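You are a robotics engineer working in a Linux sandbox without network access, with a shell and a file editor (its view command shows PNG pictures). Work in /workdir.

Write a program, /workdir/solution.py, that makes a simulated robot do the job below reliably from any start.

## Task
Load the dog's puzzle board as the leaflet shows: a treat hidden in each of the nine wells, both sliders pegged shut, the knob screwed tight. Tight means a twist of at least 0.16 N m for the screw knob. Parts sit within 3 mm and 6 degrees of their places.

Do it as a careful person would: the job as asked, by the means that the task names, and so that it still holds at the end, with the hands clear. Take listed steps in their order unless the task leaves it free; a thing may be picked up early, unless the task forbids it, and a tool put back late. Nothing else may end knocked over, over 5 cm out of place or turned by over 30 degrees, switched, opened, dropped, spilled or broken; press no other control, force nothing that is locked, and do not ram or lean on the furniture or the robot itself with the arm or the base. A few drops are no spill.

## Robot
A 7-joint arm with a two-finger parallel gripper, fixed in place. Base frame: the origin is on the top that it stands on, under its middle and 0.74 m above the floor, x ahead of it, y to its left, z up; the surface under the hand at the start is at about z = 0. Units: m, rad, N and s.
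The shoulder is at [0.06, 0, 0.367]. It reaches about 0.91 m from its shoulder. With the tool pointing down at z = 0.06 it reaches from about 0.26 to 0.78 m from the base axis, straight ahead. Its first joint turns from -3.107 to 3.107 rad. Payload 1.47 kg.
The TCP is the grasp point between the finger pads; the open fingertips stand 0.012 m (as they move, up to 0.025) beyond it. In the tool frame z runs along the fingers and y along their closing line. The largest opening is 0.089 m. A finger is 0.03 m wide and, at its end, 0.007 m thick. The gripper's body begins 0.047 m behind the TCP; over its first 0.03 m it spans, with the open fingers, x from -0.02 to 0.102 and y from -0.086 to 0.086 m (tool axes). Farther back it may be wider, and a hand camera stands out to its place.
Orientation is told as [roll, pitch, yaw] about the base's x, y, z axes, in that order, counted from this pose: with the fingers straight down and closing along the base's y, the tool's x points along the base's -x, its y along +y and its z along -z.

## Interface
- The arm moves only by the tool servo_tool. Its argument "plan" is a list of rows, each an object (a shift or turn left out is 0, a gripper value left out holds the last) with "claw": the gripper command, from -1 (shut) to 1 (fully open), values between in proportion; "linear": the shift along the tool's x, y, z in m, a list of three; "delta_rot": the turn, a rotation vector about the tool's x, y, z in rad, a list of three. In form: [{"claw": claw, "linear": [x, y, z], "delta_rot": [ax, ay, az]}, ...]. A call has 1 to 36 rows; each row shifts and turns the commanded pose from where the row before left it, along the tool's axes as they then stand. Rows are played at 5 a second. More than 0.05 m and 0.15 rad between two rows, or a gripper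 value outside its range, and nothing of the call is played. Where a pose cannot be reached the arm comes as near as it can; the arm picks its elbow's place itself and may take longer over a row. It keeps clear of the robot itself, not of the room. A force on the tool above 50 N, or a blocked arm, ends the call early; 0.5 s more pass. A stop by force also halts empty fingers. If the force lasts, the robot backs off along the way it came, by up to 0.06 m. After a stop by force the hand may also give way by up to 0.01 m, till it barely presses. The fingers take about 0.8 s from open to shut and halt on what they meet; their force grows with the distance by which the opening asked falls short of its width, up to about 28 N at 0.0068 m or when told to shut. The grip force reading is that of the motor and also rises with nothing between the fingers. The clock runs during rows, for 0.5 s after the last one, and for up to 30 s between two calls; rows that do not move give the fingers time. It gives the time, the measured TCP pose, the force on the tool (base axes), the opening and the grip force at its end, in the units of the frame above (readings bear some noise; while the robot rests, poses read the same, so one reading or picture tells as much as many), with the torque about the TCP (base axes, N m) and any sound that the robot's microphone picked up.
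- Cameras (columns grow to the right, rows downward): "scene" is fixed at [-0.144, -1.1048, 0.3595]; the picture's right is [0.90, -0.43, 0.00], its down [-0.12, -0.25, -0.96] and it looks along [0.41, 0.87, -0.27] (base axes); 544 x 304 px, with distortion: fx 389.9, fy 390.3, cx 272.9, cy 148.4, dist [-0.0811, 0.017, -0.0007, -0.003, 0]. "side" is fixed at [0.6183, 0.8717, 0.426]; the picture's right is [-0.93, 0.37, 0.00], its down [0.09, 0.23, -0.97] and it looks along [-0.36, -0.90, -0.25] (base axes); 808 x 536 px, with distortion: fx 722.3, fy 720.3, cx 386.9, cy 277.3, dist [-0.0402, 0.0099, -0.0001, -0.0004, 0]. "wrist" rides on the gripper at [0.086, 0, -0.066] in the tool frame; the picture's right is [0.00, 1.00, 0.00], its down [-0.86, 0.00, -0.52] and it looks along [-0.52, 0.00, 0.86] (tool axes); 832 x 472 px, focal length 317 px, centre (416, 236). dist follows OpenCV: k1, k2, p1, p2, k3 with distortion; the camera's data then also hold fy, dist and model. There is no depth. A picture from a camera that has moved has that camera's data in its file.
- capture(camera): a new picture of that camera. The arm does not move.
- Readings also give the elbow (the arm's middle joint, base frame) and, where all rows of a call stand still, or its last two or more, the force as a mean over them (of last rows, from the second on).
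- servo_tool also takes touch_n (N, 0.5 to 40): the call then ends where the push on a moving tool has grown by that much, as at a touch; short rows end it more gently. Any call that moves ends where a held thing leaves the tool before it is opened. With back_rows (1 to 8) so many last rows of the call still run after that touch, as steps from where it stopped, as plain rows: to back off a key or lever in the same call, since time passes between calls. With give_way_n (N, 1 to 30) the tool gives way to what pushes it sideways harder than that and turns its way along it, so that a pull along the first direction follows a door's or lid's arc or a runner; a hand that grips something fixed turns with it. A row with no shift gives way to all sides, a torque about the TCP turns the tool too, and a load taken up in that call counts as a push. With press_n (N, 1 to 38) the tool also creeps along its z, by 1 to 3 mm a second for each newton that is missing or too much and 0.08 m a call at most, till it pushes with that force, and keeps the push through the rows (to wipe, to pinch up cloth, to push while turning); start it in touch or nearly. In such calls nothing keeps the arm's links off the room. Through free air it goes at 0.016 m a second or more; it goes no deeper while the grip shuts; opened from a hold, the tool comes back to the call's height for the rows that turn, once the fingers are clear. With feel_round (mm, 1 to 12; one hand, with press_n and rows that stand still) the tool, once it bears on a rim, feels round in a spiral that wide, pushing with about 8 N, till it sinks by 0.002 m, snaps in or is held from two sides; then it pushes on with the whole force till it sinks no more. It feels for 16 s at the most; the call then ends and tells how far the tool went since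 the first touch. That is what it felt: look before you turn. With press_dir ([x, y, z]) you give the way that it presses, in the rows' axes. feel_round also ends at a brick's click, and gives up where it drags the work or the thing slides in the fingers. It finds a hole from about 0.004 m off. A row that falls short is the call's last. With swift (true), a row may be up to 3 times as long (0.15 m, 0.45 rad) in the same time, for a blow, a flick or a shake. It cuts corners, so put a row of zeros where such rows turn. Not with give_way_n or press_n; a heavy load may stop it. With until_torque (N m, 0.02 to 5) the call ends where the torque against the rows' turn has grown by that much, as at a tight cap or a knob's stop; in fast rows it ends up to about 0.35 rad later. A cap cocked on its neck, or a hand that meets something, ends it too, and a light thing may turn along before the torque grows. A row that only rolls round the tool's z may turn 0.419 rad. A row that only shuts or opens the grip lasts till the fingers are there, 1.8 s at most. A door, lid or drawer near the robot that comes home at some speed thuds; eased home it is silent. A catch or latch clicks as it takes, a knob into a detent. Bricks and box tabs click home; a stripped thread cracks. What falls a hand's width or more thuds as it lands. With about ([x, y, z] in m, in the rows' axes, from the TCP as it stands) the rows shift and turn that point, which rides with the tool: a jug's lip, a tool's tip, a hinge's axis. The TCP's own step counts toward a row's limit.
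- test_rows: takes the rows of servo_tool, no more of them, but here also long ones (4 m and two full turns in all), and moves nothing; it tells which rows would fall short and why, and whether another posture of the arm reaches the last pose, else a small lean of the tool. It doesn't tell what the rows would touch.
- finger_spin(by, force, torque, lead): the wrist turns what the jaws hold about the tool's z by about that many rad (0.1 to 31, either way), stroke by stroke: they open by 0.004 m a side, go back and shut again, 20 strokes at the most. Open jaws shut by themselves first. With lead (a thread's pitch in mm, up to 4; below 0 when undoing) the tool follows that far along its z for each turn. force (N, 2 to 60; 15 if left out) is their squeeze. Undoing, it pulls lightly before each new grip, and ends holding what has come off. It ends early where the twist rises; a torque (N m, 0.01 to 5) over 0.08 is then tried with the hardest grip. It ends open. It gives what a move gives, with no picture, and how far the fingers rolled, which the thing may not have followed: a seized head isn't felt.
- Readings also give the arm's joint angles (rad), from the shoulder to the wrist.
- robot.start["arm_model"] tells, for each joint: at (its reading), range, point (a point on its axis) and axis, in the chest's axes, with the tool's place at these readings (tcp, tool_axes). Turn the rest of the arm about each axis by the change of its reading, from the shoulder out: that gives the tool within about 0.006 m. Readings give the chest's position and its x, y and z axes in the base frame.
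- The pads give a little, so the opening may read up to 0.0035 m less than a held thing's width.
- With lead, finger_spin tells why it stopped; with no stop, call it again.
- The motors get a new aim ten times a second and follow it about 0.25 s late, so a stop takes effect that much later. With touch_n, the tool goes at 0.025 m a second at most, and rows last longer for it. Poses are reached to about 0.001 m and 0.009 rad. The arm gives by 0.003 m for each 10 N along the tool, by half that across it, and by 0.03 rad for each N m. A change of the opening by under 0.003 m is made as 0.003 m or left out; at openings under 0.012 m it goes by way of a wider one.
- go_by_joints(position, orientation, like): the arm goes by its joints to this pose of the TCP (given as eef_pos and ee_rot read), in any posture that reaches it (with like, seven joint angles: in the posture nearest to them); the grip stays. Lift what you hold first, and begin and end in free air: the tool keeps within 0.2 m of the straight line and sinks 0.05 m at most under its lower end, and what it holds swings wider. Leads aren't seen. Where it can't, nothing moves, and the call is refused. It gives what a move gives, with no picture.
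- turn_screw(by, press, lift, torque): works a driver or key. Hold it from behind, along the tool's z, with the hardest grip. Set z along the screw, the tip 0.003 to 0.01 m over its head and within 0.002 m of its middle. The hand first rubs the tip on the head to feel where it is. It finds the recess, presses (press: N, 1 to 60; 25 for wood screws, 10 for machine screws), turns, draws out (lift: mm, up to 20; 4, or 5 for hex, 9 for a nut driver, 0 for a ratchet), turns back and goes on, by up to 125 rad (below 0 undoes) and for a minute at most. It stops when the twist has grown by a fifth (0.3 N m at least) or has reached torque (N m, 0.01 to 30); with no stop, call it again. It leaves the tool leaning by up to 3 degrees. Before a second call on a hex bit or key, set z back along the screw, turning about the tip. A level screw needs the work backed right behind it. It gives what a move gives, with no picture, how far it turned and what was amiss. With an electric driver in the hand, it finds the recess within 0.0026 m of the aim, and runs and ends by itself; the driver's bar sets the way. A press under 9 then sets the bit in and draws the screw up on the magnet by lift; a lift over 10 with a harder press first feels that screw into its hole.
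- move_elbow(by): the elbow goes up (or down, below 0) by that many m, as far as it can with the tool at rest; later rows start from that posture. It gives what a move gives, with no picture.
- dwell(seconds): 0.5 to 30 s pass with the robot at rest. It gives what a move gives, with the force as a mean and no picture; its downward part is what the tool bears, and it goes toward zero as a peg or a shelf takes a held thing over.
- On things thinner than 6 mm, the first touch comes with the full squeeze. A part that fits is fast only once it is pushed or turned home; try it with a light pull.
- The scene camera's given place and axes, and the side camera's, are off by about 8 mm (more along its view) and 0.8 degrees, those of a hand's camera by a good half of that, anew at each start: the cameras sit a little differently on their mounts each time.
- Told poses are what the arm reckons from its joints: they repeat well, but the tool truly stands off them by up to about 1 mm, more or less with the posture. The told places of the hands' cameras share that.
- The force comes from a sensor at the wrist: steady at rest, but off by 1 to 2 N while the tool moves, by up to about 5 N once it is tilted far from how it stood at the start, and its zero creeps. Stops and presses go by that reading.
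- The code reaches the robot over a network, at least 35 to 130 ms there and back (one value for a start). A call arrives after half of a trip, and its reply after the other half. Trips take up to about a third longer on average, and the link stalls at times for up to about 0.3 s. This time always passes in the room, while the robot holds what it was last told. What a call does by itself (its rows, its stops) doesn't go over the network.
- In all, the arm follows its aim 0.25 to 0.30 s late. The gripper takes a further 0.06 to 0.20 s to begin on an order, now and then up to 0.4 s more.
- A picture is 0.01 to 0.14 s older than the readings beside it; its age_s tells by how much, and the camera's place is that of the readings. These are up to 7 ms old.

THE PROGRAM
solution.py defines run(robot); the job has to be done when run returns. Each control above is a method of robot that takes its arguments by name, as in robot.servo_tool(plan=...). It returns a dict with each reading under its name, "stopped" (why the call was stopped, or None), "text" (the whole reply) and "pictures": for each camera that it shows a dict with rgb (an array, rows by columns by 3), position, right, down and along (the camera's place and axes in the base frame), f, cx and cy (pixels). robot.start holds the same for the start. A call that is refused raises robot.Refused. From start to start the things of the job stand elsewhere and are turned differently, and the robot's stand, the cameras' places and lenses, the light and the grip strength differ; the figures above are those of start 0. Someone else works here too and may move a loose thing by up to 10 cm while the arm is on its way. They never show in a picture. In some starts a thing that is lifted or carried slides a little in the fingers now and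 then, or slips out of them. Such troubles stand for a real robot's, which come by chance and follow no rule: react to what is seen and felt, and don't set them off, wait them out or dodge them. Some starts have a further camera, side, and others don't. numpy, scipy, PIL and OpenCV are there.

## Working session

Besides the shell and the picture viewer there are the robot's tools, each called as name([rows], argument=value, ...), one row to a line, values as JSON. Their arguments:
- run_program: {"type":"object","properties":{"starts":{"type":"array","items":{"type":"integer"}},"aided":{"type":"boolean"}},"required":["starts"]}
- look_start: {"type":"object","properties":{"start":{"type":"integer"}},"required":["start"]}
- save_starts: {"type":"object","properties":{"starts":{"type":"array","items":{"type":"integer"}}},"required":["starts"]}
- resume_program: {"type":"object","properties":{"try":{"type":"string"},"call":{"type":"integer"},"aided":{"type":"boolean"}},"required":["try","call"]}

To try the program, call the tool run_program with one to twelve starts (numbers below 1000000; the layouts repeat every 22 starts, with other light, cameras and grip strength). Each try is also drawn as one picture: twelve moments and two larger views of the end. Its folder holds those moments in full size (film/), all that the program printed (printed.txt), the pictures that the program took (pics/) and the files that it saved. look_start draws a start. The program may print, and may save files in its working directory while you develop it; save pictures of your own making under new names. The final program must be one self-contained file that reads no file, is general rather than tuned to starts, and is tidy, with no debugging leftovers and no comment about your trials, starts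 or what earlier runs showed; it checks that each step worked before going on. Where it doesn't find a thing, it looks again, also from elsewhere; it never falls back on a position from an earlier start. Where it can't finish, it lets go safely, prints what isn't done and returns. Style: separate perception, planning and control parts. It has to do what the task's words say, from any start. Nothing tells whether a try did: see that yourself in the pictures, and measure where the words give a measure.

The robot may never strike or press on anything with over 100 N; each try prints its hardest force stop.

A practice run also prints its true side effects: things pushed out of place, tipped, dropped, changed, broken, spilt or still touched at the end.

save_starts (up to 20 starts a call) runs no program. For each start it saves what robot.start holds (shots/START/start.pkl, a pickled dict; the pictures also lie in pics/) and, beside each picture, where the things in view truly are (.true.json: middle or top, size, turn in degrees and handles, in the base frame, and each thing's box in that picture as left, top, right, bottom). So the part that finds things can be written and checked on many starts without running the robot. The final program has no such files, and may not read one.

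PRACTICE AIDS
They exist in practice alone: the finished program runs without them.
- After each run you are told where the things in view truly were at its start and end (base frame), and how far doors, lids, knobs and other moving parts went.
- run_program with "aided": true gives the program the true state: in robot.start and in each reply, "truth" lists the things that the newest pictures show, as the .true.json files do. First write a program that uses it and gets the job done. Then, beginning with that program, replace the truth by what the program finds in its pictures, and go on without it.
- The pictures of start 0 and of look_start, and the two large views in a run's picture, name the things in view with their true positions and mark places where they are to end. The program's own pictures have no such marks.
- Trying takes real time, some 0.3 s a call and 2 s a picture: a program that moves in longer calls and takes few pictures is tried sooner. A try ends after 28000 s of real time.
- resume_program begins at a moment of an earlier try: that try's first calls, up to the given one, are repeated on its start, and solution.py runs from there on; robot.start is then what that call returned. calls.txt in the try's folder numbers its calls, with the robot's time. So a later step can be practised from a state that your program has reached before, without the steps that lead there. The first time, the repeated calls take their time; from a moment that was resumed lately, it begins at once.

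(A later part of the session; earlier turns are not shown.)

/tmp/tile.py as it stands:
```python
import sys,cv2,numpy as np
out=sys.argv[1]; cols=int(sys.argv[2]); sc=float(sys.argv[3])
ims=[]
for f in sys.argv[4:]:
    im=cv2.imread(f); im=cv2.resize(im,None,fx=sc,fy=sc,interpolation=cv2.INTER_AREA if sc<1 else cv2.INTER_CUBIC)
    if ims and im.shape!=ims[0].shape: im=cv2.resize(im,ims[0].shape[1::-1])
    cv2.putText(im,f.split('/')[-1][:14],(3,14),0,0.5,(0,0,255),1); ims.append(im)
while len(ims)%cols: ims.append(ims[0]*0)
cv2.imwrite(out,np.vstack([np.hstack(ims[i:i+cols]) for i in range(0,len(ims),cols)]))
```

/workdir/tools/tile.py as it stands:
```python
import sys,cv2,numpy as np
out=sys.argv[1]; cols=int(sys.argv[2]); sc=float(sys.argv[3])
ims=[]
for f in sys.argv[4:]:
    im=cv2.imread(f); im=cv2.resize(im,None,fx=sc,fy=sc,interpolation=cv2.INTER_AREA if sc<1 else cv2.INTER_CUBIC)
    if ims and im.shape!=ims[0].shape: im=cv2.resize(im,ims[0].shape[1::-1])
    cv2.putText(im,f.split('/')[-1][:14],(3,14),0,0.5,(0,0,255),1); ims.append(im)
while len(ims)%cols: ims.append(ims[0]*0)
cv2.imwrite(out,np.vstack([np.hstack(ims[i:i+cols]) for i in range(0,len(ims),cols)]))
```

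View /tmp/a.png

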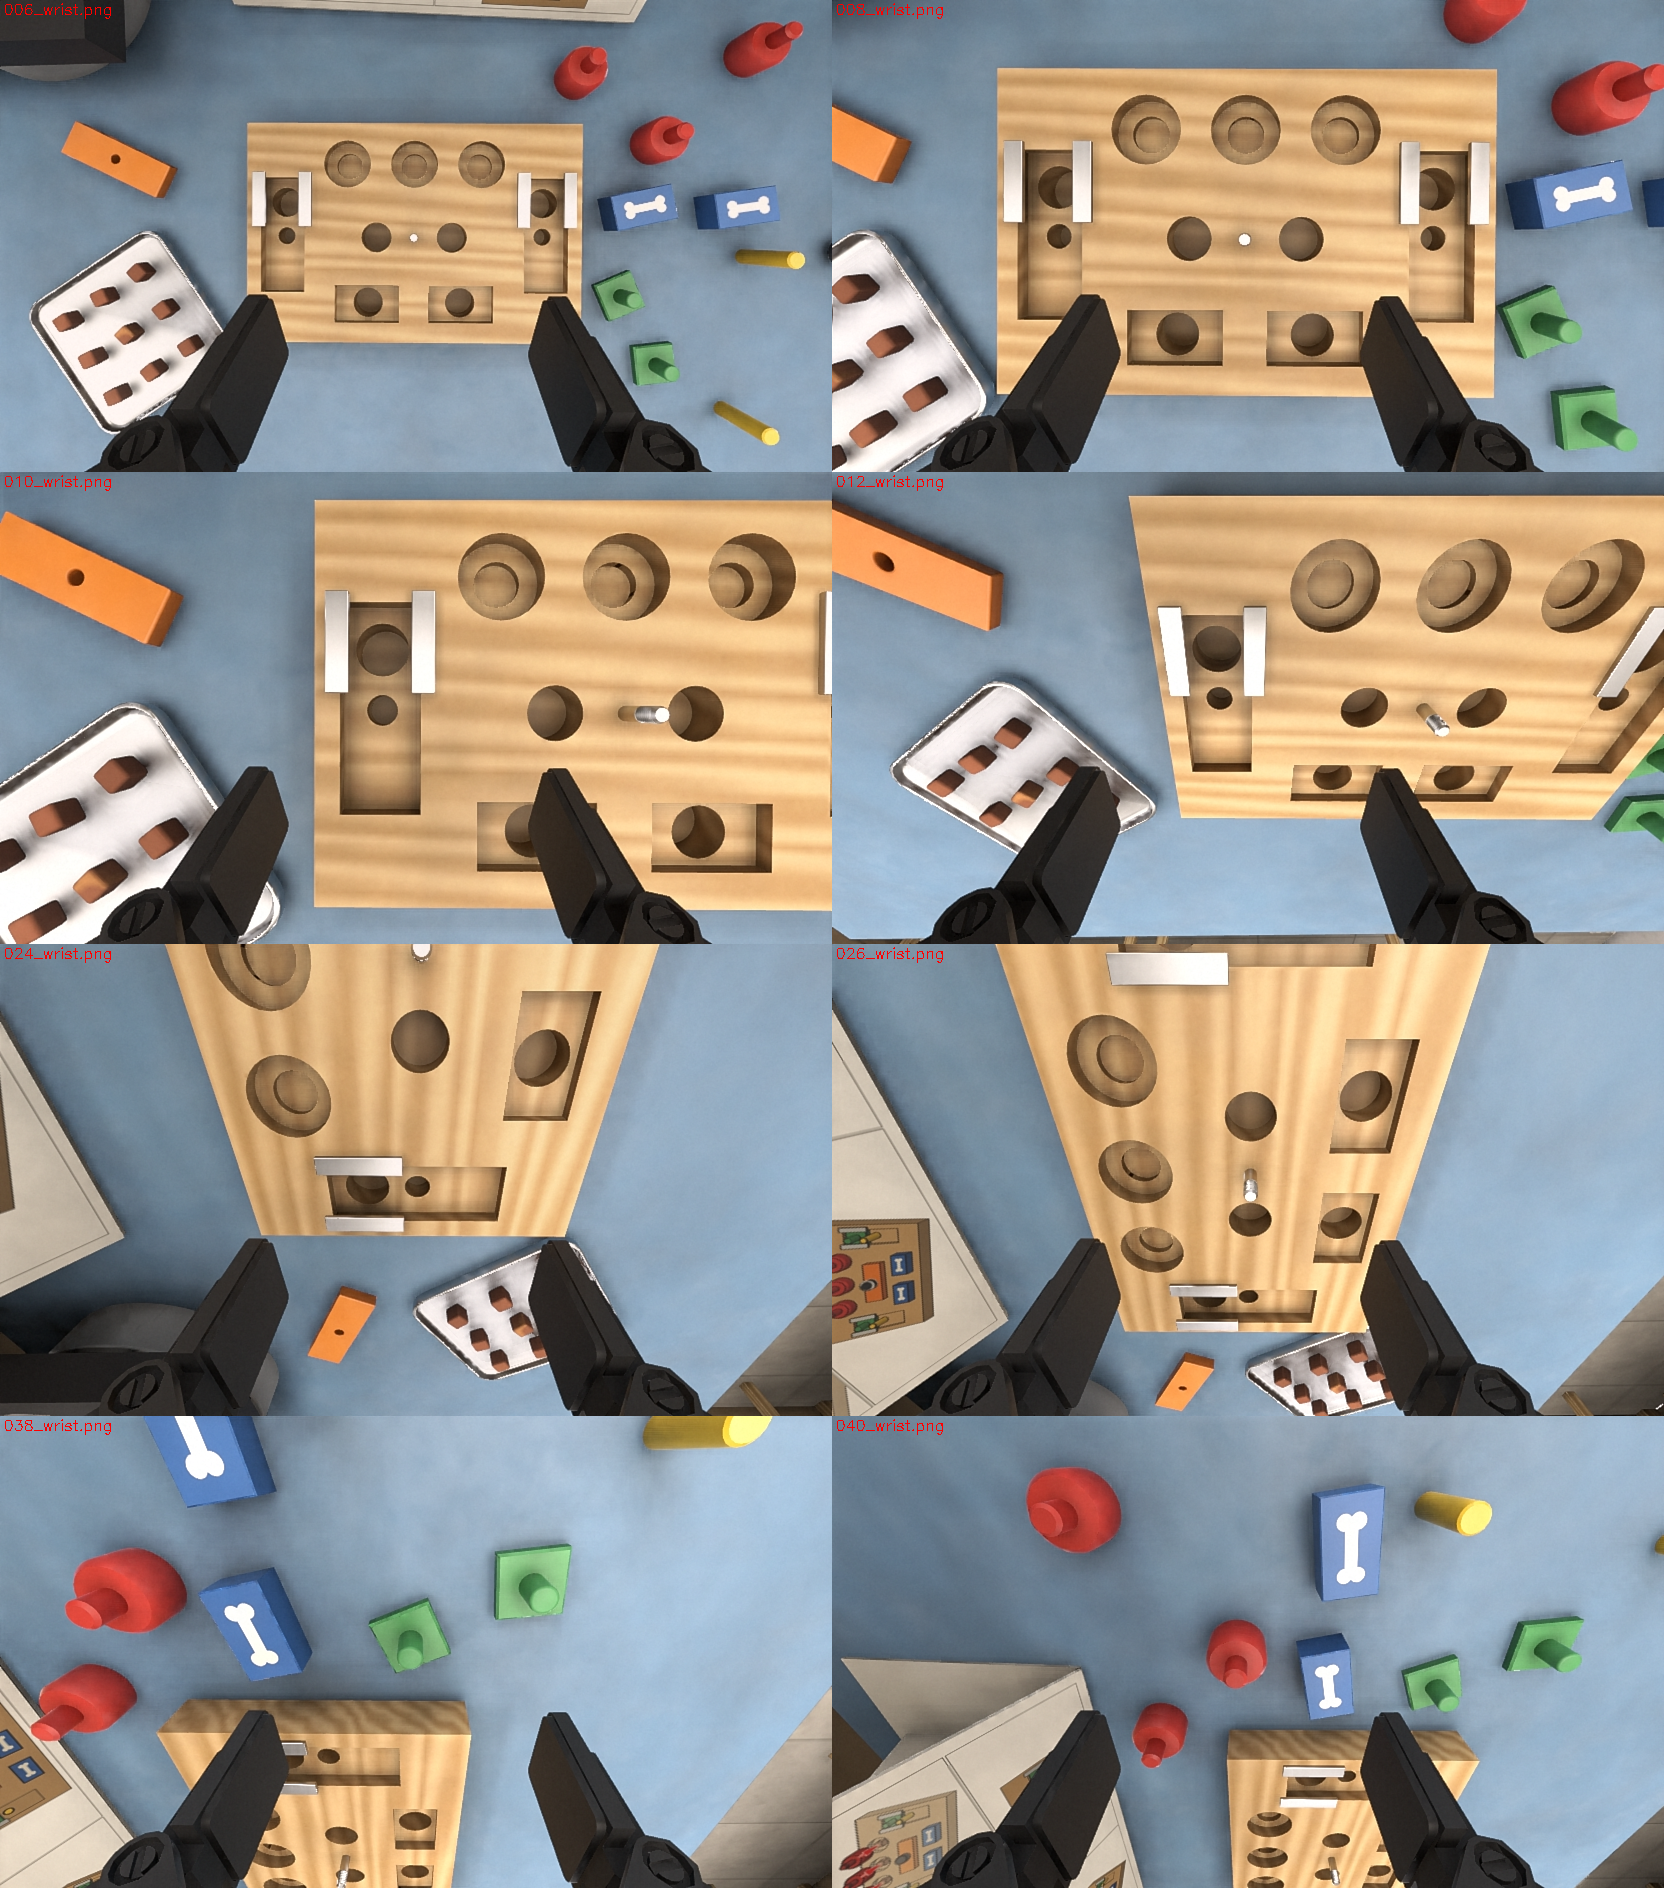

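```bash
cd /workdir; cat > tools/measure_board.py <<'E'
import pickle,numpy as np,cv2,sys
from scipy.optimize import least_squares
from scipy.ndimage import map_coordinates, gaussian_filter
from scipy.spatial.transform import Rotation as Rot
log=pickle.load(open('runs/003_start14/log.pkl','rb'))
pics=[r['pictures']['wrist'] for r in log][:14]
P=dict(bx=.381,by=-.283,yaw=np.radians(-2),top=.036,L=.16,W=.105,
 mx=.036,my=-.004,wr=.014, cx=.064,cy=.066,cr=.0225,cd=.010,cwr=.014,
 px=.0445,py=-.0675,pl=.031,pw=.018,pd=.008,pwr=.014,
 sx=.1255,sw=.021,sy0=-.056,sy1=.053,sd=.008,swy=.031,swr=.014,hy=-.002,hr=.0083,
 ri=.0155,ro=.027,ry0=.008,ry1=.058,rh=.003,postr=.004,postz=.062,posty=-.004,
 t0=0,t1=0,t2=0,r0=0,r1=0,r2=0,fs=1.,du=0,dv=0)
def line(a,b,n):
    t=np.linspace(.08,.92,n)[:,None]; a=np.array(a);b=np.array(b)
    return a+(b-a)*t, np.tile((b-a)/np.linalg.norm(b-a),(n,1))
def circ(x,y,z,r,n=28):
    a=np.arange(n)*2*np.pi/n
    return np.c_[x+r*np.cos(a),y+r*np.sin(a),np.full(n,z)],np.c_[-np.sin(a),np.cos(a),0*a]
def rect(x0,x1,y0,y1,z,n,m):
    return [line((x0,y0,z),(x1,y0,z),n),line((x1,y0,z),(x1,y1,z),m),line((x1,y1,z),(x0,y1,z),n),line((x0,y1,z),(x0,y0,z),m)]
def model(p):
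    z=p['top'];E=[]
    def add(n,l): E.extend([(n,)+e for e in l])
    add('out',rect(-p['L'],p['L'],-p['W'],p['W'],z,40,30))
    for s in(-1,1):
        add('mid',[circ(s*p['mx'],p['my'],z,p['wr'])])
        add('pock',rect(s*p['px']-p['pl'],s*p['px']+p['pl'],p['py']-p['pw'],p['py']+p['pw'],z,10,6))
        add('pwell',[circ(s*p['px'],p['py'],z-p['pd'],p['pwr'])])
        x=s*p['sx']
        add('chan',[line((x-p['sw'],p['sy0'],z),(x+p['sw'],p['sy0'],z),8)]+[line((x+k*p['sw'],p['sy0'],z),(x+k*p['sw'],0,z),10) for k in(-1,1)]+[line((x-.01,p['sy1'],z),(x+.01,p['sy1'],z),6)])
        add('swell',[circ(x,p['swy'],z-p['sd'],p['swr'])])
        add('hole',[circ(x,p['hy'],z-p['sd'],p['hr'],20)])
        for k in(-1,1): add('rail',rect(x+k*p['ri'],x+k*p['ro'],p['ry0'],p['ry1'],z+p['rh'],3,8))
    for s in(-1,0,1):
        add('cb',[circ(s*p['cx'],p['cy'],z,p['cr'],36)])
        add('cwell',[circ(s*p['cx'],p['cy'],z-p['cd'],p['cwr'])])
    add('post',[circ(0,p['posty'],p['postz'],p['postr'],12)])
    names=np.concatenate([[e[0]]*len(e[1]) for e in E])
    X=np.vstack([e[1] for e in E]);T=np.vstack([e[2] for e in E])
    R=Rot.from_euler('z',p['yaw']).as_matrix()
    return X@R.T+[p['bx'],p['by'],0],T@R.T,names
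def proj(X,pic,p):
    R=np.c_[pic['right'],pic['down'],pic['along']];c=pic['position']+R@[p['t0'],p['t1'],p['t2']]
    R=R@Rot.from_rotvec([p['r0'],p['r1'],p['r2']]).as_matrix()
    Y=(X-c)@R;z=np.maximum(Y[:,2],1e-3)
    return np.c_[Y[:,0]/z,Y[:,1]/z]*pic['f']*p['fs']+[pic['cx']-.5+p['du'],pic['cy']-.5+p['dv']]
ims=[gaussian_filter(q['rgb'].astype(float),(.7,.7,0)) for q in pics]
fm=(np.max([q['rgb'].max(2) for q in pics],0)<90).astype(np.uint8);fm=cv2.dilate(fm,np.ones((21,21)))
def measure(p,rng):
    X,T,names=model(p);out=[]
    for pic,im in zip(pics,ims):
        u=proj(X,pic,p);t=proj(X+T*1e-4,pic,p)-u;t/=np.linalg.norm(t,axis=1)[:,None]+1e-12;n=np.c_[-t[:,1],t[:,0]]
        ok=(u[:,0]>10)&(u[:,0]<821)&(u[:,1]>10)&(u[:,1]<461);i=np.where(ok)[0]
        i=i[fm[u[i,1].astype(int),u[i,0].astype(int)]==0]
        s=np.arange(-rng-1,rng+1.01,.25)
        q=u[i,None]+n[i,None]*s[None,:,None]
        v=np.stack([map_coordinates(im[...,c],[q[...,1],q[...,0]],order=3 ,prefilter=False) for c in range(3)],-1)
        g=np.linalg.norm(v[:,4:]-v[:,:-4],axis=-1);ss=s[2:-2]
        k=g[:,1:-1].argmax(1)+1;j=np.arange(len(i));a,b,c=g[j,k-1],g[j,k],g[j,k+1]
        good=(b>=a)&(b>=c)&(b>10)
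        d=ss[k]+.25*.5*(a-c)/(a-2*b+c-1e-9)
        out.append((i[good],(u[i]+n[i]*d[:,None])[good],n[i][good]))
    return out
def fit(keys,rng,sc):
    M=measure(P,rng)
    def res(x):
        p=dict(P);p.update(zip(keys,x));X,_,_=model(p)
        return np.concatenate([((proj(X[i],pic,p)-q)*n).sum(1) for pic,(i,q,n) in zip(pics,M)])
    r=least_squares(res,[P[k] for k in keys],loss='cauchy',f_scale=sc,x_scale='jac',max_nfev=15)
    P.update(zip(keys,r.x));print(rng,len(r.fun),np.median(abs(r.fun)))
    return M,r.fun
k0=['bx','by','yaw','top','t0','t1','t2','r0','r1','r2']
for rng in(12,8,5): fit(k0,rng,rng/4)
ka=[k for k in P if k not in('fs','du','dv','L')]
for rng in(5,4,3,2,2): fit(ka,rng,rng/5)
print({k:round(float(v)*1000,2) for k,v in P.items()})
for rng in(2,2): M,f=fit(list(P),rng,rng/5)
print({k:round(float(v)*1000,2) for k,v in P.items()})
X,T,names=model(P);nn=np.concatenate([names[m[0]] for m in M])
for n in set(names): print(n,(nn==n).sum(),np.median(abs(f[nn==n])).round(2))
o=0
for m in M: print(np.median(abs(f[o:o+len(m[0])])).round(2),end=' ');o+=len(m[0])
for j in(2,3):
    im=cv2.resize(pics[j]['rgb'][:,:,::-1],None,fx=3,fy=3,interpolation=cv2.INTER_CUBIC)
    for u in proj(X,pics[j],P): cv2.circle(im,tuple(int(round(a)) for a in (u+.5)*3-.5),1,(255,0,0),-1)
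    cv2.imwrite(f'/tmp/f{j}.png',im[:1200,850:2400])
E
python3 tools/measure_board.py
```

```text
12 8905 0.8057262403073796
8 8897 0.6543186494720497
5 8836 0.6075939099391539
5 8839 0.2368025483582882
4 8789 0.2051184320289512
3 8748 0.20074863038246576
2 8695 0.19668544763064605
2 8695 0.19688512102917444
{'bx': 380.94, 'by': -282.91, 'yaw': -33.34, 'top': 37.01, 'L': 160.0, 'W': 105.04, 'mx': 35.99, 'my': -3.99, 'wr': 14.29, 'cx': 63.97, 'cy': 65.98, 'cr': 22.28, 'cd': 11.11, 'cwr': 12.41, 'px': 44.97, 'py': -67.97, 'pl': 30.91, 'pw': 17.92, 'pd': 7.98, 'pwr': 14.32, 'sx': 126.01, 'sw': 20.9, 'sy0': -56.87, 'sy1': 52.86, 'sd': 10.11, 'swy': 29.98, 'swr': 14.3, 'hy': -3.0, 'hr': 8.27, 'ri': 16.12, 'ro': 27.81, 'ry0': 6.11, 'ry1': 57.61, 'rh': 2.58, 'postr': 3.03, 'postz': 61.69, 'posty': -3.99, 't0': 3.03, 't1': 1.32, 't2': -0.21, 'r0': -5.6, 'r1': -3.09, 'r2': -5.59, 'fs': 1000.0, 'du': 0.0, 'dv': 0.0}
2 8696 0.18987052962682768
2 8694 0.19056920212837564
{'bx': 380.94, 'by': -282.91, 'yaw': -33.33, 'top': 36.98, 'L': 160.14, 'W': 105.09, 'mx': 35.99, 'my': -4.0, 'wr': 14.29, 'cx': 63.99, 'cy': 66.0, 'cr': 22.29, 'cd': 11.07, 'cwr': 12.41, 'px': 44.98, 'py': -67.99, 'pl': 30.92, 'pw': 17.93, 'pd': 7.95, 'pwr': 14.32, 'sx': 126.02, 'sw': 20.91, 'sy0': -56.89, 'sy1': 52.87, 'sd': 10.08, 'swy': 29.98, 'swr': 14.3, 'hy': -3.01, 'hr': 8.27, 'ri': 16.13, 'ro': 27.81, 'ry0': 6.1, 'ry1': 57.61, 'rh': 2.62, 'postr': 3.03, 'postz': 61.73, 'posty': -3.99, 't0': 2.96, 't1': 1.28, 't2': -0.42, 'r0': -5.5, 'r1': -3.18, 'r2': -5.6, 'fs': 1000.91, 'du': -149.11, 'dv': -111.77}
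mid 753 0.16
post 156 0.2
rail 978 0.29
pock 702 0.2
out 1418 0.2
hole 467 0.16
swell 498 0.16
cb 1400 0.17
chan 698 0.17
pwell 682 0.16
cwell 942 0.23
0.12 0.14 0.66 0.2 0.19 0.1 0.13 0.3 0.26 0.15 0.19 0.34 0.2 0.24 
```

View /tmp/f3.png

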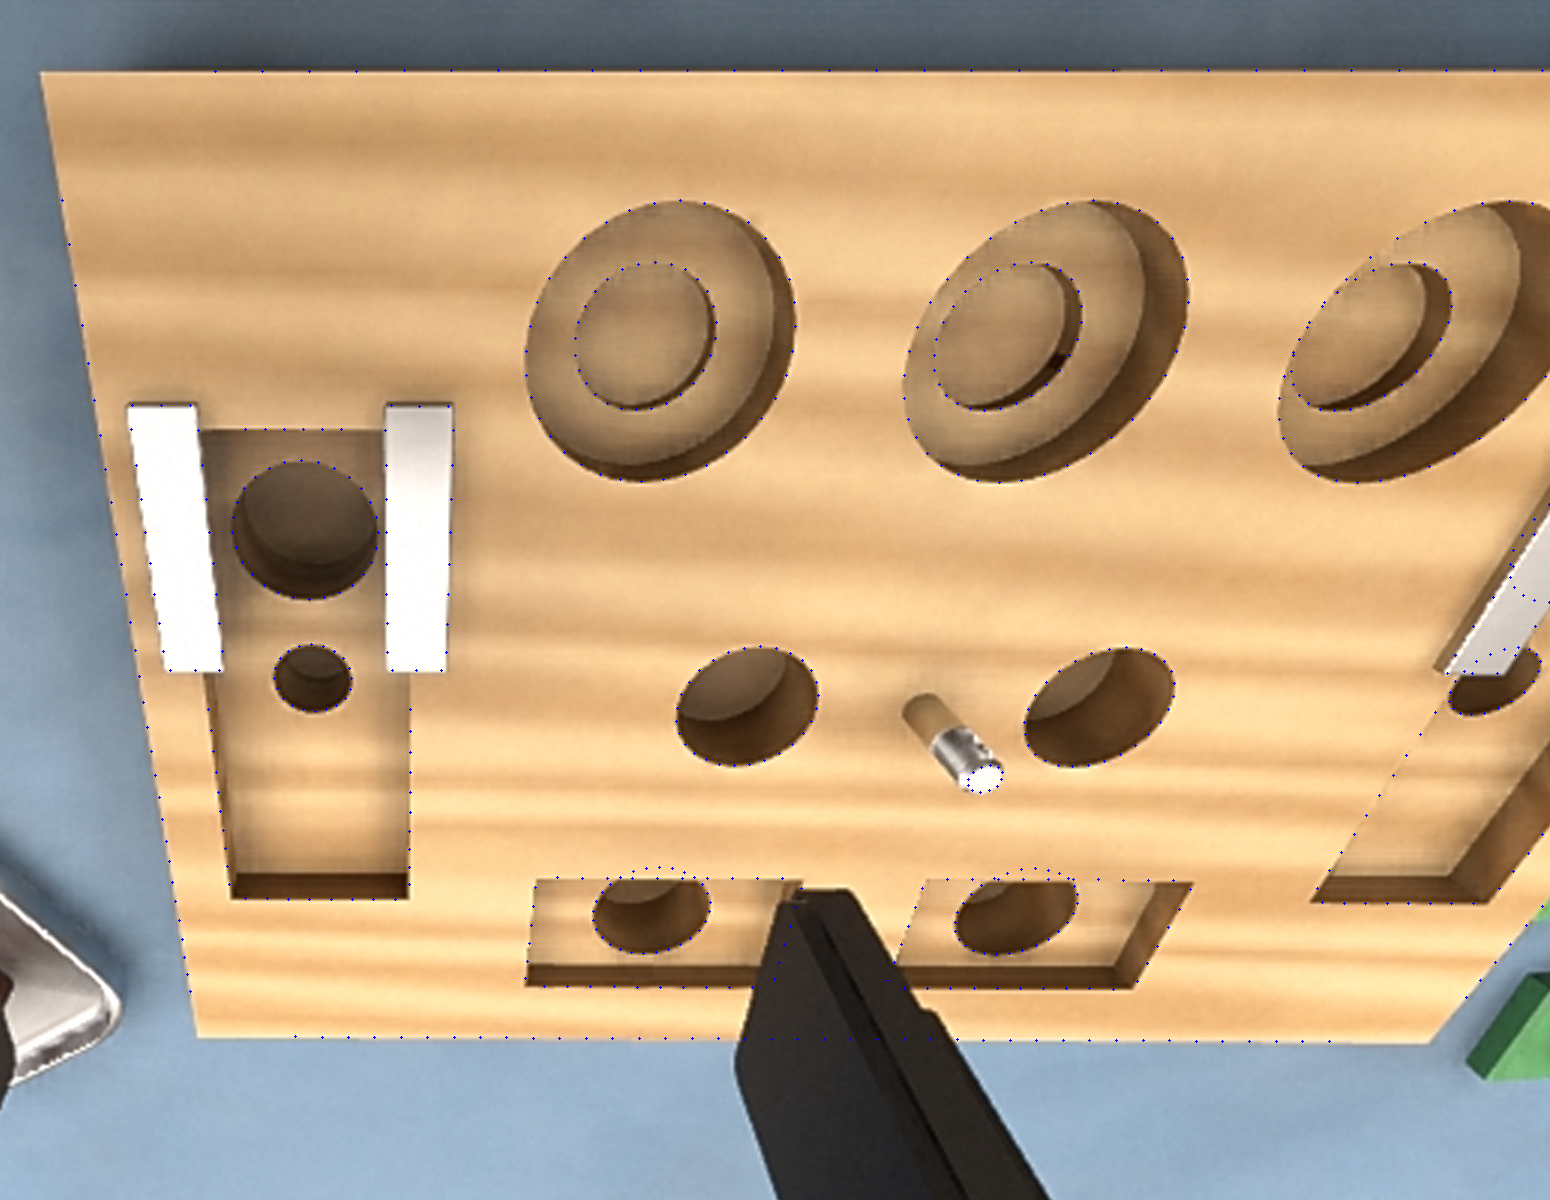

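```bash
cd /workdir; cat > solution.py <<'E'
import numpy as np, time, os, pickle, json
from scipy.spatial.transform import Rotation as Rot
R0=np.diag([-1.,1,-1])
def rot(rpy): return Rot.from_euler('xyz',rpy).as_matrix()@R0
def rpy(R): return Rot.from_matrix(R@R0).as_euler('xyz').tolist()
def tool(yaw,tilt=0):
    return Rot.from_euler('z',yaw).as_matrix()@R0@Rot.from_euler('y',tilt).as_matrix()
def run(robot):
    S={'r':robot.start}
    def go(p,R,like=None):
        try:
            r=robot.go_by_joints(position=[float(x) for x in p],orientation=rpy(R),**({'like':like} if like else {}))
        except robot.Refused as e:
            print('refused',e); return None
        print('go',r['eef_pos'],r['ee_rot'],r['joint angles']); S['r']=r
        return r
    def test(way):
        p=np.array(S['r']['eef_pos']);R=rot(S['r']['ee_rot']);rows=[]
        for q,Q in way:
            rows.append({'linear':(R.T@(np.array(q)-p)).tolist(),'delta_rot':Rot.from_matrix(R.T@Q).as_rotvec().tolist()});p=np.array(q);R=Q
        t=time.time();r=robot.test_rows(plan=rows)
        return r['text']+' %.1fs'%(time.time()-t)
    go([.36,0,.3],tool(np.pi),[0,-.5,0,2.5,0,1.2,0])
    for dy in(np.pi,np.pi/2):
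      for z in(.05,):
        for x in(.28,.26,.24,.22,.20,.18,.16):
            for tilt in(0,.15,.3,.45):
                R=Rot.from_euler('y',tilt).as_matrix()@tool(dy)
                print(round(dy,2),z,x,tilt,test([([.36,0,.12],R),([x,0,z+.04],R),([x,0,z],R)]))
E
```

```text
(no output)
```

run_program(starts=[20], aided=true)

```text
start 20: the program ran to its end; ended at 11 s after 57 calls; force stops 0; side effects: none; picture: runs/004_start20/film.png
truly, at the start (base frame, m): puzzle board middle [0.248, 0.07, 0.031], turned -89.0 degrees; liver treat middle [0.197, 0.415, 0.012], turned -115.0 degrees; liver treat middle [0.186, 0.37, 0.012], turned -98.0 degrees; liver treat middle [0.175, 0.325, 0.012], turned -104.0 degrees; liver treat middle [0.242, 0.404, 0.012], turned -110.0 degrees; liver treat middle [0.231, 0.359, 0.012], turned -93.0 degrees; liver treat middle [0.22, 0.314, 0.012], turned -99.0 degrees; liver treat middle [0.287, 0.392, 0.012], turned -105.0 degrees; liver treat middle [0.276, 0.348, 0.012], turned -111.0 degrees; liver treat middle [0.264, 0.303, 0.012], turned -94.0 degrees; cover cup middle [0.345, -0.187, 0.024], turned -22.0 degrees; cover cup middle [0.355, -0.26, 0.024], turned 0.0 degrees; cover cup middle [0.351, -0.362, 0.024], turned -4.0 degrees; bone block middle [0.283, -0.15, 0.013], turned -88.0 degrees; bone block middle [0.263, -0.257, 0.013], turned -90.0 degrees; slider lid middle [0.122, -0.187, 0.016], turned -84.0 degrees
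truly, at the end (base frame, m): puzzle board middle [0.248, 0.07, 0.031], turned -89.0 degrees; liver treat middle [0.197, 0.415, 0.012], turned -115.0 degrees; liver treat middle [0.186, 0.37, 0.012], turned -98.0 degrees; liver treat middle [0.175, 0.325, 0.012], turned -104.0 degrees; liver treat middle [0.242, 0.404, 0.012], turned -110.0 degrees; liver treat middle [0.231, 0.359, 0.012], turned -93.0 degrees; liver treat middle [0.22, 0.314, 0.012], turned -99.0 degrees; liver treat middle [0.287, 0.392, 0.012], turned -105.0 degrees; liver treat middle [0.276, 0.348, 0.012], turned -111.0 degrees; liver treat middle [0.264, 0.303, 0.012], turned -94.0 degrees; cover cup middle [0.345, -0.187, 0.024], turned -22.0 degrees; cover cup middle [0.355, -0.26, 0.024], turned 0.0 degrees; cover cup middle [0.351, -0.362, 0.024], turned -4.0 degrees; bone block middle [0.283, -0.15, 0.013], turned -88.0 degrees; bone block middle [0.263, -0.257, 0.013], turned -90.0 degrees; slider lid middle [0.122, -0.187, 0.016], turned -84.0 degrees
y [-0.192, 0.192, 0.0] rad about the base axes) 0.3s
1.57 0.05 0.22 0.15 every row is in reach 0.3s
1.57 0.05 0.22 0.3 every row is in reach 0.1s
1.57 0.05 0.22 0.45 every row is in reach 0.1s
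1.57 0.05 0.2 0 would fall short: row 2, 3 (row 2: joint 4 at its end (1 is at the shoulder); short by 0.031 m and 0.0 rad; no clear posture reaches the last pose from here; it does with the tool turned by [-0.367, 0.367, 0.0] rad about the base axes) 0.4s
1.57 0.05 0.2 0.15 would fall short: row 2, 3 (row 2: joint 4 at its end (1 is at the shoulder); short by 0.029 m and 0.0 rad; no clear posture reaches the last pose from here; it does with the tool turned by [0.0, 0.262, 0.0] rad about the base axes) 0.3s
1.57 0.05 0.2 0.3 would fall short: row 3 (row 3: the arm would meet the robot's body; short by 0.037 m and 0.0 rad; no clear posture reaches the last pose from here; it does with the tool turned by [-0.175, 0.192, 0.052] rad about the base axes) 0.4s
1.57 0.05 0.2 0.45 every row is in reach 0.1s
1.57 0.05 0.18 0 would fall short: row 2, 3 (row 2: joint 4 at its end (1 is at the shoulder); short by 0.057 m and 0.0 rad; no clear posture reaches the last pose from here) 0.3s
1.57 0.05 0.18 0.15 would fall short: row 2, 3 (row 2: the arm would meet the robot's body; short by 0.034 m and 0.0 rad; no clear posture reaches the last pose from here) 0.5s
1.57 0.05 0.18 0.3 would fall short: row 2, 3 (row 2: the arm would meet the robot's body; short by 0.019 m and 0.0 rad; no clear posture reaches the last pose from here) 0.4s
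1.57 0.05 0.18 0.45 would fall short: row 2, 3 (row 2: the arm would meet the robot's body; short by 0.017 m and 0.0 rad; no clear posture reaches the last pose from here; it does with the tool turned by [0.0, 0.524, 0.0] rad about the base axes) 0.4s
1.57 0.05 0.16 0 would fall short: row 2, 3 (row 2: joint 4 at its end (1 is at the shoulder); short by 0.073 m and 0.0 rad; no clear posture reaches the last pose from here) 0.3s
1.57 0.05 0.16 0.15 would fall short: row 2, 3 (row 2: the arm would meet the robot's body; short by 0.051 m and 0.0 rad; no clear posture reaches the last pose from here) 0.4s
1.57 0.05 0.16 0.3 would fall short: row 2, 3 (row 2: the arm would meet the robot's body; short by 0.038 m and 0.0 rad; no clear posture reaches the last pose from here) 0.4s
1.57 0.05 0.16 0.45 would fall short: row 2, 3 (row 2: the arm would meet the robot's body; short by 0.038 m and 0.0 rad; no clear posture reaches the last pose from here) 0.4s
```

```bash
cd /workdir; cat runs/*start20/printed.txt | cut -c1-420
```

```text
go [0.36, -0.0002, 0.2997] [0.0, -0.002, 3.142] [0.0, -0.569, 0.0, 2.637, 0.0, 1.073, 0.0]
3.14 0.05 0.28 0 every row is in reach 0.1s
3.14 0.05 0.28 0.15 every row is in reach 0.1s
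3.14 0.05 0.28 0.3 every row is in reach 0.1s
3.14 0.05 0.28 0.45 every row is in reach 0.1s
3.14 0.05 0.26 0 every row is in reach 0.1s
3.14 0.05 0.26 0.15 every row is in reach 0.1s
3.14 0.05 0.26 0.3 every row is in reach 0.1s
3.14 0.05 0.26 0.45 every row is in reach 0.1s
3.14 0.05 0.24 0 every row is in reach 0.3s
3.14 0.05 0.24 0.15 every row is in reach 0.1s
3.14 0.05 0.24 0.3 every row is in reach 0.1s
3.14 0.05 0.24 0.45 every row is in reach 0.4s
3.14 0.05 0.22 0 would fall short: row 2 (row 2: joint 4 at its end (1 is at the shoulder); short by 0.01 m and 0.0 rad; another posture of the arm reaches the last pose) 0.3s
3.14 0.05 0.22 0.15 every row is in reach 0.3s
3.14 0.05 0.22 0.3 every row is in reach 0.1s
3.14 0.05 0.22 0.45 every row is in reach 0.1s
3.14 0.05 0.2 0 would fall short: row 2 (row 2: joint 4 at its end (1 is at the shoulder); short by 0.031 m and 0.0 rad; another posture of the arm reaches the last pose) 0.3s
3.14 0.05 0.2 0.15 every row is in reach 0.2s
3.14 0.05 0.2 0.3 every row is in reach 0.1s
3.14 0.05 0.2 0.45 every row is in reach 0.1s
3.14 0.05 0.18 0 would fall short: row 2, 3 (row 2: joint 4 at its end (1 is at the shoulder); short by 0.057 m and 0.0 rad; no clear posture reaches the last pose from here; it does with the tool turned by [0.0, 0.262, 0.0] rad about the base axes) 0.3s
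3.14 0.05 0.18 0.15 would fall short: row 2, 3 (row 2: joint 4 at its end (1 is at the shoulder); short by 0.017 m and 0.0 rad; no clear posture reaches the last pose from here; it does with the tool turned by [-0.175, 0.192, 0.035] rad about the base axes) 0.3s
3.14 0.05 0.18 0.3 every row is in reach 0.3s
3.14 0.05 0.18 0.45 every row is in reach 0.1s
3.14 0.05 0.16 0 would fall short: row 2, 3 (row 2: joint 4 at its end (1 is at the shoulder); short by 0.073 m and 0.0 rad; no clear posture reaches the last pose from here; it does with the tool turned by [0.0, 0.524, 0.0] rad about the base axes) 0.3s
3.14 0.05 0.16 0.15 would fall short: row 2, 3 (row 2: joint 4 at its end (1 is at the shoulder); short by 0.038 m and 0.0 rad; no clear posture reaches the last pose from here; it does with the tool turned by [-0.367, 0.367, 0.052] rad about the base axes) 0.3s
3.14 0.05 0.16 0.3 would fall short: row 3 (row 3: the arm would meet the robot's body; short by 0.029 m and 0.0 rad; no clear posture reaches the last pose from here; it does with the tool turned by [-0.175, 0.192, 0.052] rad about the base axes) 0.3s
3.14 0.05 0.16 0.45 every row is in reach 0.1s
1.57 0.05 0.28 0 every row is in reach 0.1s
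1.57 0.05 0.28 0.15 every row is in reach 0.1s
1.57 0.05 0.28 0.3 every row is in reach 0.2s
1.57 0.05 0.28 0.45 every row is in reach 0.1s
1.57 0.05 0.26 0 every row is in reach 0.3s
1.57 0.05 0.26 0.15 every row is in reach 0.1s
1.57 0.05 0.26 0.3 every row is in reach 0.1s
1.57 0.05 0.26 0.45 every row is in reach 0.1s
1.57 0.05 0.24 0 every row is in reach 0.3s
1.57 0.05 0.24 0.15 every row is in reach 0.1s
1.57 0.05 0.24 0.3 every row is in reach 0.1s
1.57 0.05 0.24 0.45 every row is in reach 0.1s
1.57 0.05 0.22 0 would fall short: row 2, 3 (row 2: joint 4 at its end (1 is at the shoulder); short by 0.011 m and 0.0 rad; no clear posture reaches the last pose from here; it does with the tool turned by [-0.192, 0.192, 0.0] rad about the base axes) 0.3s
1.57 0.05 0.22 0.15 every row is in reach 0.3s
1.57 0.05 0.22 0.3 every row is in reach 0.1s
1.57 0.05 0.22 0.45 every row is in reach 0.1s
1.57 0.05 0.2 0 would fall short: row 2, 3 (row 2: joint 4 at its end (1 is at the shoulder); short by 0.031 m and 0.0 rad; no clear posture reaches the last pose from here; it does with the tool turned by [-0.367, 0.367, 0.0] rad about the base axes) 0.4s
1.57 0.05 0.2 0.15 would fall short: row 2, 3 (row 2: joint 4 at its end (1 is at the shoulder); short by 0.029 m and 0.0 rad; no clear posture reaches the last pose from here; it does with the tool turned by [0.0, 0.262, 0.0] rad about the base axes) 0.3s
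1.57 0.05 0.2 0.3 would fall short: row 3 (row 3: the arm would meet the robot's body; short by 0.037 m and 0.0 rad; no clear posture reaches the last pose from here; it does with the tool turned by [-0.175, 0.192, 0.052] rad about the base axes) 0.4s
1.57 0.05 0.2 0.45 every row is in reach 0.1s
1.57 0.05 0.18 0 would fall short: row 2, 3 (row 2: joint 4 at its end (1 is at the shoulder); short by 0.057 m and 0.0 rad; no clear posture reaches the last pose from here) 0.3s
1.57 0.05 0.18 0.15 would fall short: row 2, 3 (row 2: the arm would meet the robot's body; short by 0.034 m and 0.0 rad; no clear posture reaches the last pose from here) 0.5s
1.57 0.05 0.18 0.3 would fall short: row 2, 3 (row 2: the arm would meet the robot's body; short by 0.019 m and 0.0 rad; no clear posture reaches the last pose from here) 0.4s
1.57 0.05 0.18 0.45 would fall short: row 2, 3 (row 2: the arm would meet the robot's body; short by 0.017 m and 0.0 rad; no clear posture reaches the last pose from here; it does with the tool turned by [0.0, 0.524, 0.0] rad about the base axes) 0.4s
1.57 0.05 0.16 0 would fall short: row 2, 3 (row 2: joint 4 at its end (1 is at the shoulder); short by 0.073 m and 0.0 rad; no clear posture reaches the last pose from here) 0.3s
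1.57 0.05 0.16 0.15 would fall short: row 2, 3 (row 2: the arm would meet the robot's body; short by 0.051 m and 0.0 rad; no clear posture reaches the last pose from here) 0.4s
1.57 0.05 0.16 0.3 would fall short: row 2, 3 (row 2: the arm would meet the robot's body; short by 0.038 m and 0.0 rad; no clear posture reaches the last pose from here) 0.4s
1.57 0.05 0.16 0.45 would fall short: row 2, 3 (row 2: the arm would meet the robot's body; short by 0.038 m and 0.0 rad; no clear posture reaches the last pose from here) 0.4s
```

```bash
cd /workdir; cat > solution.py <<'E'
import numpy as np, time, os, pickle, json
from scipy.spatial.transform import Rotation as Rot
R0=np.diag([-1.,1,-1])
def rot(rpy): return Rot.from_euler('xyz',rpy).as_matrix()@R0
def rpy(R): return Rot.from_matrix(R@R0).as_euler('xyz').tolist()
def tool(yaw,tilt=0):
    return Rot.from_euler('z',yaw).as_matrix()@R0@Rot.from_euler('y',tilt).as_matrix()
def run(robot):
    S={'r':robot.start};log=[]
    def go(p,R,like=None):
        try:
            r=robot.go_by_joints(position=[float(x) for x in p],orientation=rpy(R),**({'like':like} if like else {}))
        except robot.Refused as e:
            print('refused',e); return None
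        S['r']=robot.dwell(seconds=.5)
        print('go',r['eef_pos'],r['ee_rot'],S['r']['eef_pos'],S['r']['ee_rot'],r['joint angles'])
        return r
    def cap(tag):
        r=robot.capture(camera='wrist'); log.append((tag,S['r'],r['pictures']['wrist']))
    def view(tag,target,dist,yaw,tilt):
        R=tool(yaw,tilt)
        al=R@np.array([-0.517,0,0.856]); cam=np.array(target)-al*dist
        p=cam-R@np.array([0.086,0,-0.066])
        az=np.arctan2(p[1],p[0]-.06)
        if go(p,R,[az,0,0,2.3,0,1,float((az-yaw)%(2*np.pi)-np.pi)]) is not None: cap(tag)
    pi=np.pi
    go([.41,-.21,.42],tool(0));go([.36,-.05,.42],tool(pi),[0,-.5,0,2.5,0,1.2,0])
    view('leaf',[.55,.05,.1],.45,pi/2,0)
    view('leaf',[.55,.05,.1],.45,-pi/2,0)
    view('leaf',[.55,.05,.1],.45,0,0)
    go([.36,.05,.35],tool(pi),[0,-.5,0,2.5,0,1.2,0])
    for y in(pi,pi/2,-pi/2): view('board',[.31,.066,.04],.26,y,0)
    for y in(pi,pi/2,-pi/2): view('tray',[.24,.34,.01],.2,y+1,0)
    for y in(pi,pi/2,-pi/2): view('bar',[.42,.35,.01],.19,y+.7,0)
    go([.36,.0,.25],tool(pi),[0,-.5,0,2.5,0,1.2,0])
    for y in(pi,pi/2,-pi/2): view('parts',[.31,-.24,.02],.2,y-.7,0)
    for y in(pi,pi/2,-pi/2): view('parts2',[.2,-.36,.02],.2,y-1.2,0)
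    for c in(.5,0,-.3,-.6,-1):
        S['r']=robot.servo_tool(plan=[{'claw':c}]);print(c,S['r']['opening'],S['r']['grip_force'],S['r']['clock']);cap('fing')
    go([.25,-.45,.2],tool(pi-1.2))
    robot.capture(camera='side');robot.capture(camera='scene')
    pickle.dump(log,open('log.pkl','wb'))
E
```

```text
(no output)
```

run_program(starts=[1])

```text
start 1: the program ran to its end; ended at 96 s after 76 calls; force stops 0; side effects: none; picture: runs/005_start1/film.png
truly, at the start (base frame, m): puzzle board middle [0.31, 0.066, 0.031], turned -89.0 degrees; liver treat middle [0.203, 0.395, 0.012], turned -112.0 degrees; liver treat middle [0.194, 0.35, 0.012], turned -95.0 degrees; liver treat middle [0.184, 0.305, 0.012], turned -101.0 degrees; liver treat middle [0.248, 0.386, 0.012], turned -107.0 degrees; liver treat middle [0.239, 0.341, 0.012], turned -90.0 degrees; liver treat middle [0.23, 0.296, 0.012], turned -96.0 degrees; liver treat middle [0.293, 0.377, 0.012], turned -102.0 degrees; liver treat middle [0.284, 0.332, 0.012], turned -108.0 degrees; liver treat middle [0.275, 0.287, 0.012], turned -91.0 degrees; cover cup middle [0.392, -0.166, 0.024], turned -6.0 degrees; cover cup middle [0.345, -0.259, 0.024], turned -8.0 degrees; cover cup middle [0.452, -0.348, 0.024], turned -23.0 degrees; bone block middle [0.287, -0.17, 0.013], turned -101.0 degrees; bone block middle [0.277, -0.265, 0.013], turned -75.0 degrees; slider lid middle [0.178, -0.141, 0.016], turned -89.0 degrees
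truly, at the end (base frame, m): puzzle board middle [0.31, 0.066, 0.031], turned -89.0 degrees; liver treat middle [0.203, 0.395, 0.012], turned -112.0 degrees; liver treat middle [0.194, 0.35, 0.012], turned -95.0 degrees; liver treat middle [0.184, 0.305, 0.012], turned -101.0 degrees; liver treat middle [0.248, 0.386, 0.012], turned -107.0 degrees; liver treat middle [0.239, 0.341, 0.012], turned -90.0 degrees; liver treat middle [0.23, 0.296, 0.012], turned -96.0 degrees; liver treat middle [0.293, 0.377, 0.012], turned -102.0 degrees; liver treat middle [0.284, 0.332, 0.012], turned -108.0 degrees; liver treat middle [0.275, 0.287, 0.012], turned -91.0 degrees; cover cup middle [0.392, -0.166, 0.024], turned -6.0 degrees; cover cup middle [0.345, -0.259, 0.024], turned -8.0 degrees; cover cup middle [0.452, -0.348, 0.024], turned -23.0 degrees; bone block middle [0.287, -0.17, 0.013], turned -101.0 degrees; bone block middle [0.277, -0.265, 0.013], turned -75.0 degrees; slider lid middle [0.178, -0.141, 0.016], turned -89.0 degrees
.794, 0.059, 0.681, 0.171]
go [0.3095, 0.0173, 0.1968] [-0.005, 0.002, 1.569] [0.3097, 0.0176, 0.1968] [-0.005, 0.002, 1.573] [-0.384, -0.649, 0.545, 2.957, 0.445, 0.808, 1.321]
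go [0.3099, 0.1149, 0.1965] [0.002, -0.004, -1.568] [0.3099, 0.1147, 0.1965] [0.002, -0.003, -1.571] [-0.065, -0.524, 0.565, 2.878, 0.394, 0.756, -1.429]
go [0.2492, 0.3548, 0.1154] [0.0, 0.002, -2.14] [0.2492, 0.3547, 0.1154] [0.0, 0.002, -2.14] [0.515, 0.253, 0.527, 2.494, -0.297, 0.443, 0.297]
go [0.2542, 0.33, 0.115] [0.002, 0.004, 2.566] [0.2543, 0.3302, 0.115] [0.002, 0.003, 2.569] [1.567, 0.199, -0.492, 2.562, 0.225, 0.415, 1.452]
go [0.2256, 0.3494, 0.1148] [-0.003, -0.001, -0.572] [0.2257, 0.3493, 0.1148] [-0.003, -0.002, -0.574] [0.604, 0.209, 0.489, 2.546, -0.244, 0.424, -1.262]
go [0.4294, 0.3579, 0.1065] [0.002, -0.002, -2.445] [0.4293, 0.3578, 0.1067] [0.004, 0.0, -2.443] [0.757, 0.503, 0.012, 2.063, -0.016, 0.578, 0.086]
go [0.4277, 0.341, 0.1069] [0.0, 0.0, 2.273] [0.4277, 0.341, 0.1068] [0.0, 0.0, 2.274] [0.778, 0.471, -0.03, 2.117, 0.024, 0.553, 1.599]
go [0.4121, 0.3596, 0.1073] [0.002, 0.0, -0.873] [0.4121, 0.3596, 0.1073] [0.002, 0.0, -0.874] [0.745, 0.473, 0.051, 2.114, -0.045, 0.553, -1.442]
go [0.3595, -0.0008, 0.2501] [-0.002, 0.002, 3.138] [0.3598, -0.0003, 0.2501] [-0.002, 0.0, 3.141] [-0.271, -0.511, 0.269, 2.737, 0.169, 0.906, -0.136]
go [0.323, -0.2514, 0.1246] [-0.002, -0.002, 2.44] [0.3233, -0.2511, 0.1248] [0.0, -0.002, 2.441] [-0.696, 0.093, -0.065, 2.634, 0.017, 0.417, -0.075]
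go [0.2987, -0.2536, 0.1248] [-0.002, -0.001, 0.871] [0.2988, -0.2537, 0.1248] [-0.002, 0.0, 0.873] [-0.599, 0.052, -0.211, 2.691, 0.031, 0.396, 1.433]
go [0.3211, -0.2267, 0.125] [0.0, 0.0, -2.273] [0.3211, -0.2268, 0.125] [0.0, 0.0, -2.274] [-0.651, 0.045, -0.061, 2.698, 0.005, 0.398, -1.588]
go [0.2061, -0.3767, 0.1248] [-0.002, 0.0, 1.939] [0.2064, -0.3763, 0.1248] [-0.002, 0.0, 1.943] [-0.744, 0.213, -0.433, 2.489, 0.202, 0.468, -0.147]
go [0.1838, -0.3661, 0.1257] [-0.004, -0.002, 0.368] [0.1839, -0.366, 0.1256] [-0.004, -0.002, 0.37] [-0.689, 0.171, -0.527, 2.553, 0.204, 0.445, 1.377]
go [0.2162, -0.3534, 0.1249] [-0.003, -0.002, -2.766] [0.216, -0.3535, 0.1251] [-0.003, -0.002, -2.77] [-1.66, 0.171, 0.482, 2.55, -0.185, 0.45, -1.393]
0.5 0.0668 0.2 87.5
0 0.0448 0.1 88.8
-0.3 0.0308 0.1 90.0
-0.6 0.0178 0.1 91.1
-1 0.0 17.0 92.3
go [0.2505, -0.45, 0.1997] [0.0, 0.0, 1.937] [0.2502, -0.45, 0.1998] [0.0, 0.0, 1.941] [-0.569, 0.288, -0.621, 2.136, 0.237, 0.784, -0.138]
```

```bash
cd /workdir; D=$(ls -d runs/*start1 | tail -1); python3 tools/tile.py /tmp/a.png 3 0.75 $(ls $D/pics/*wrist.png | sed -n '2,4p;8,23p'); echo $D
```

```text
runs/005_start1
```

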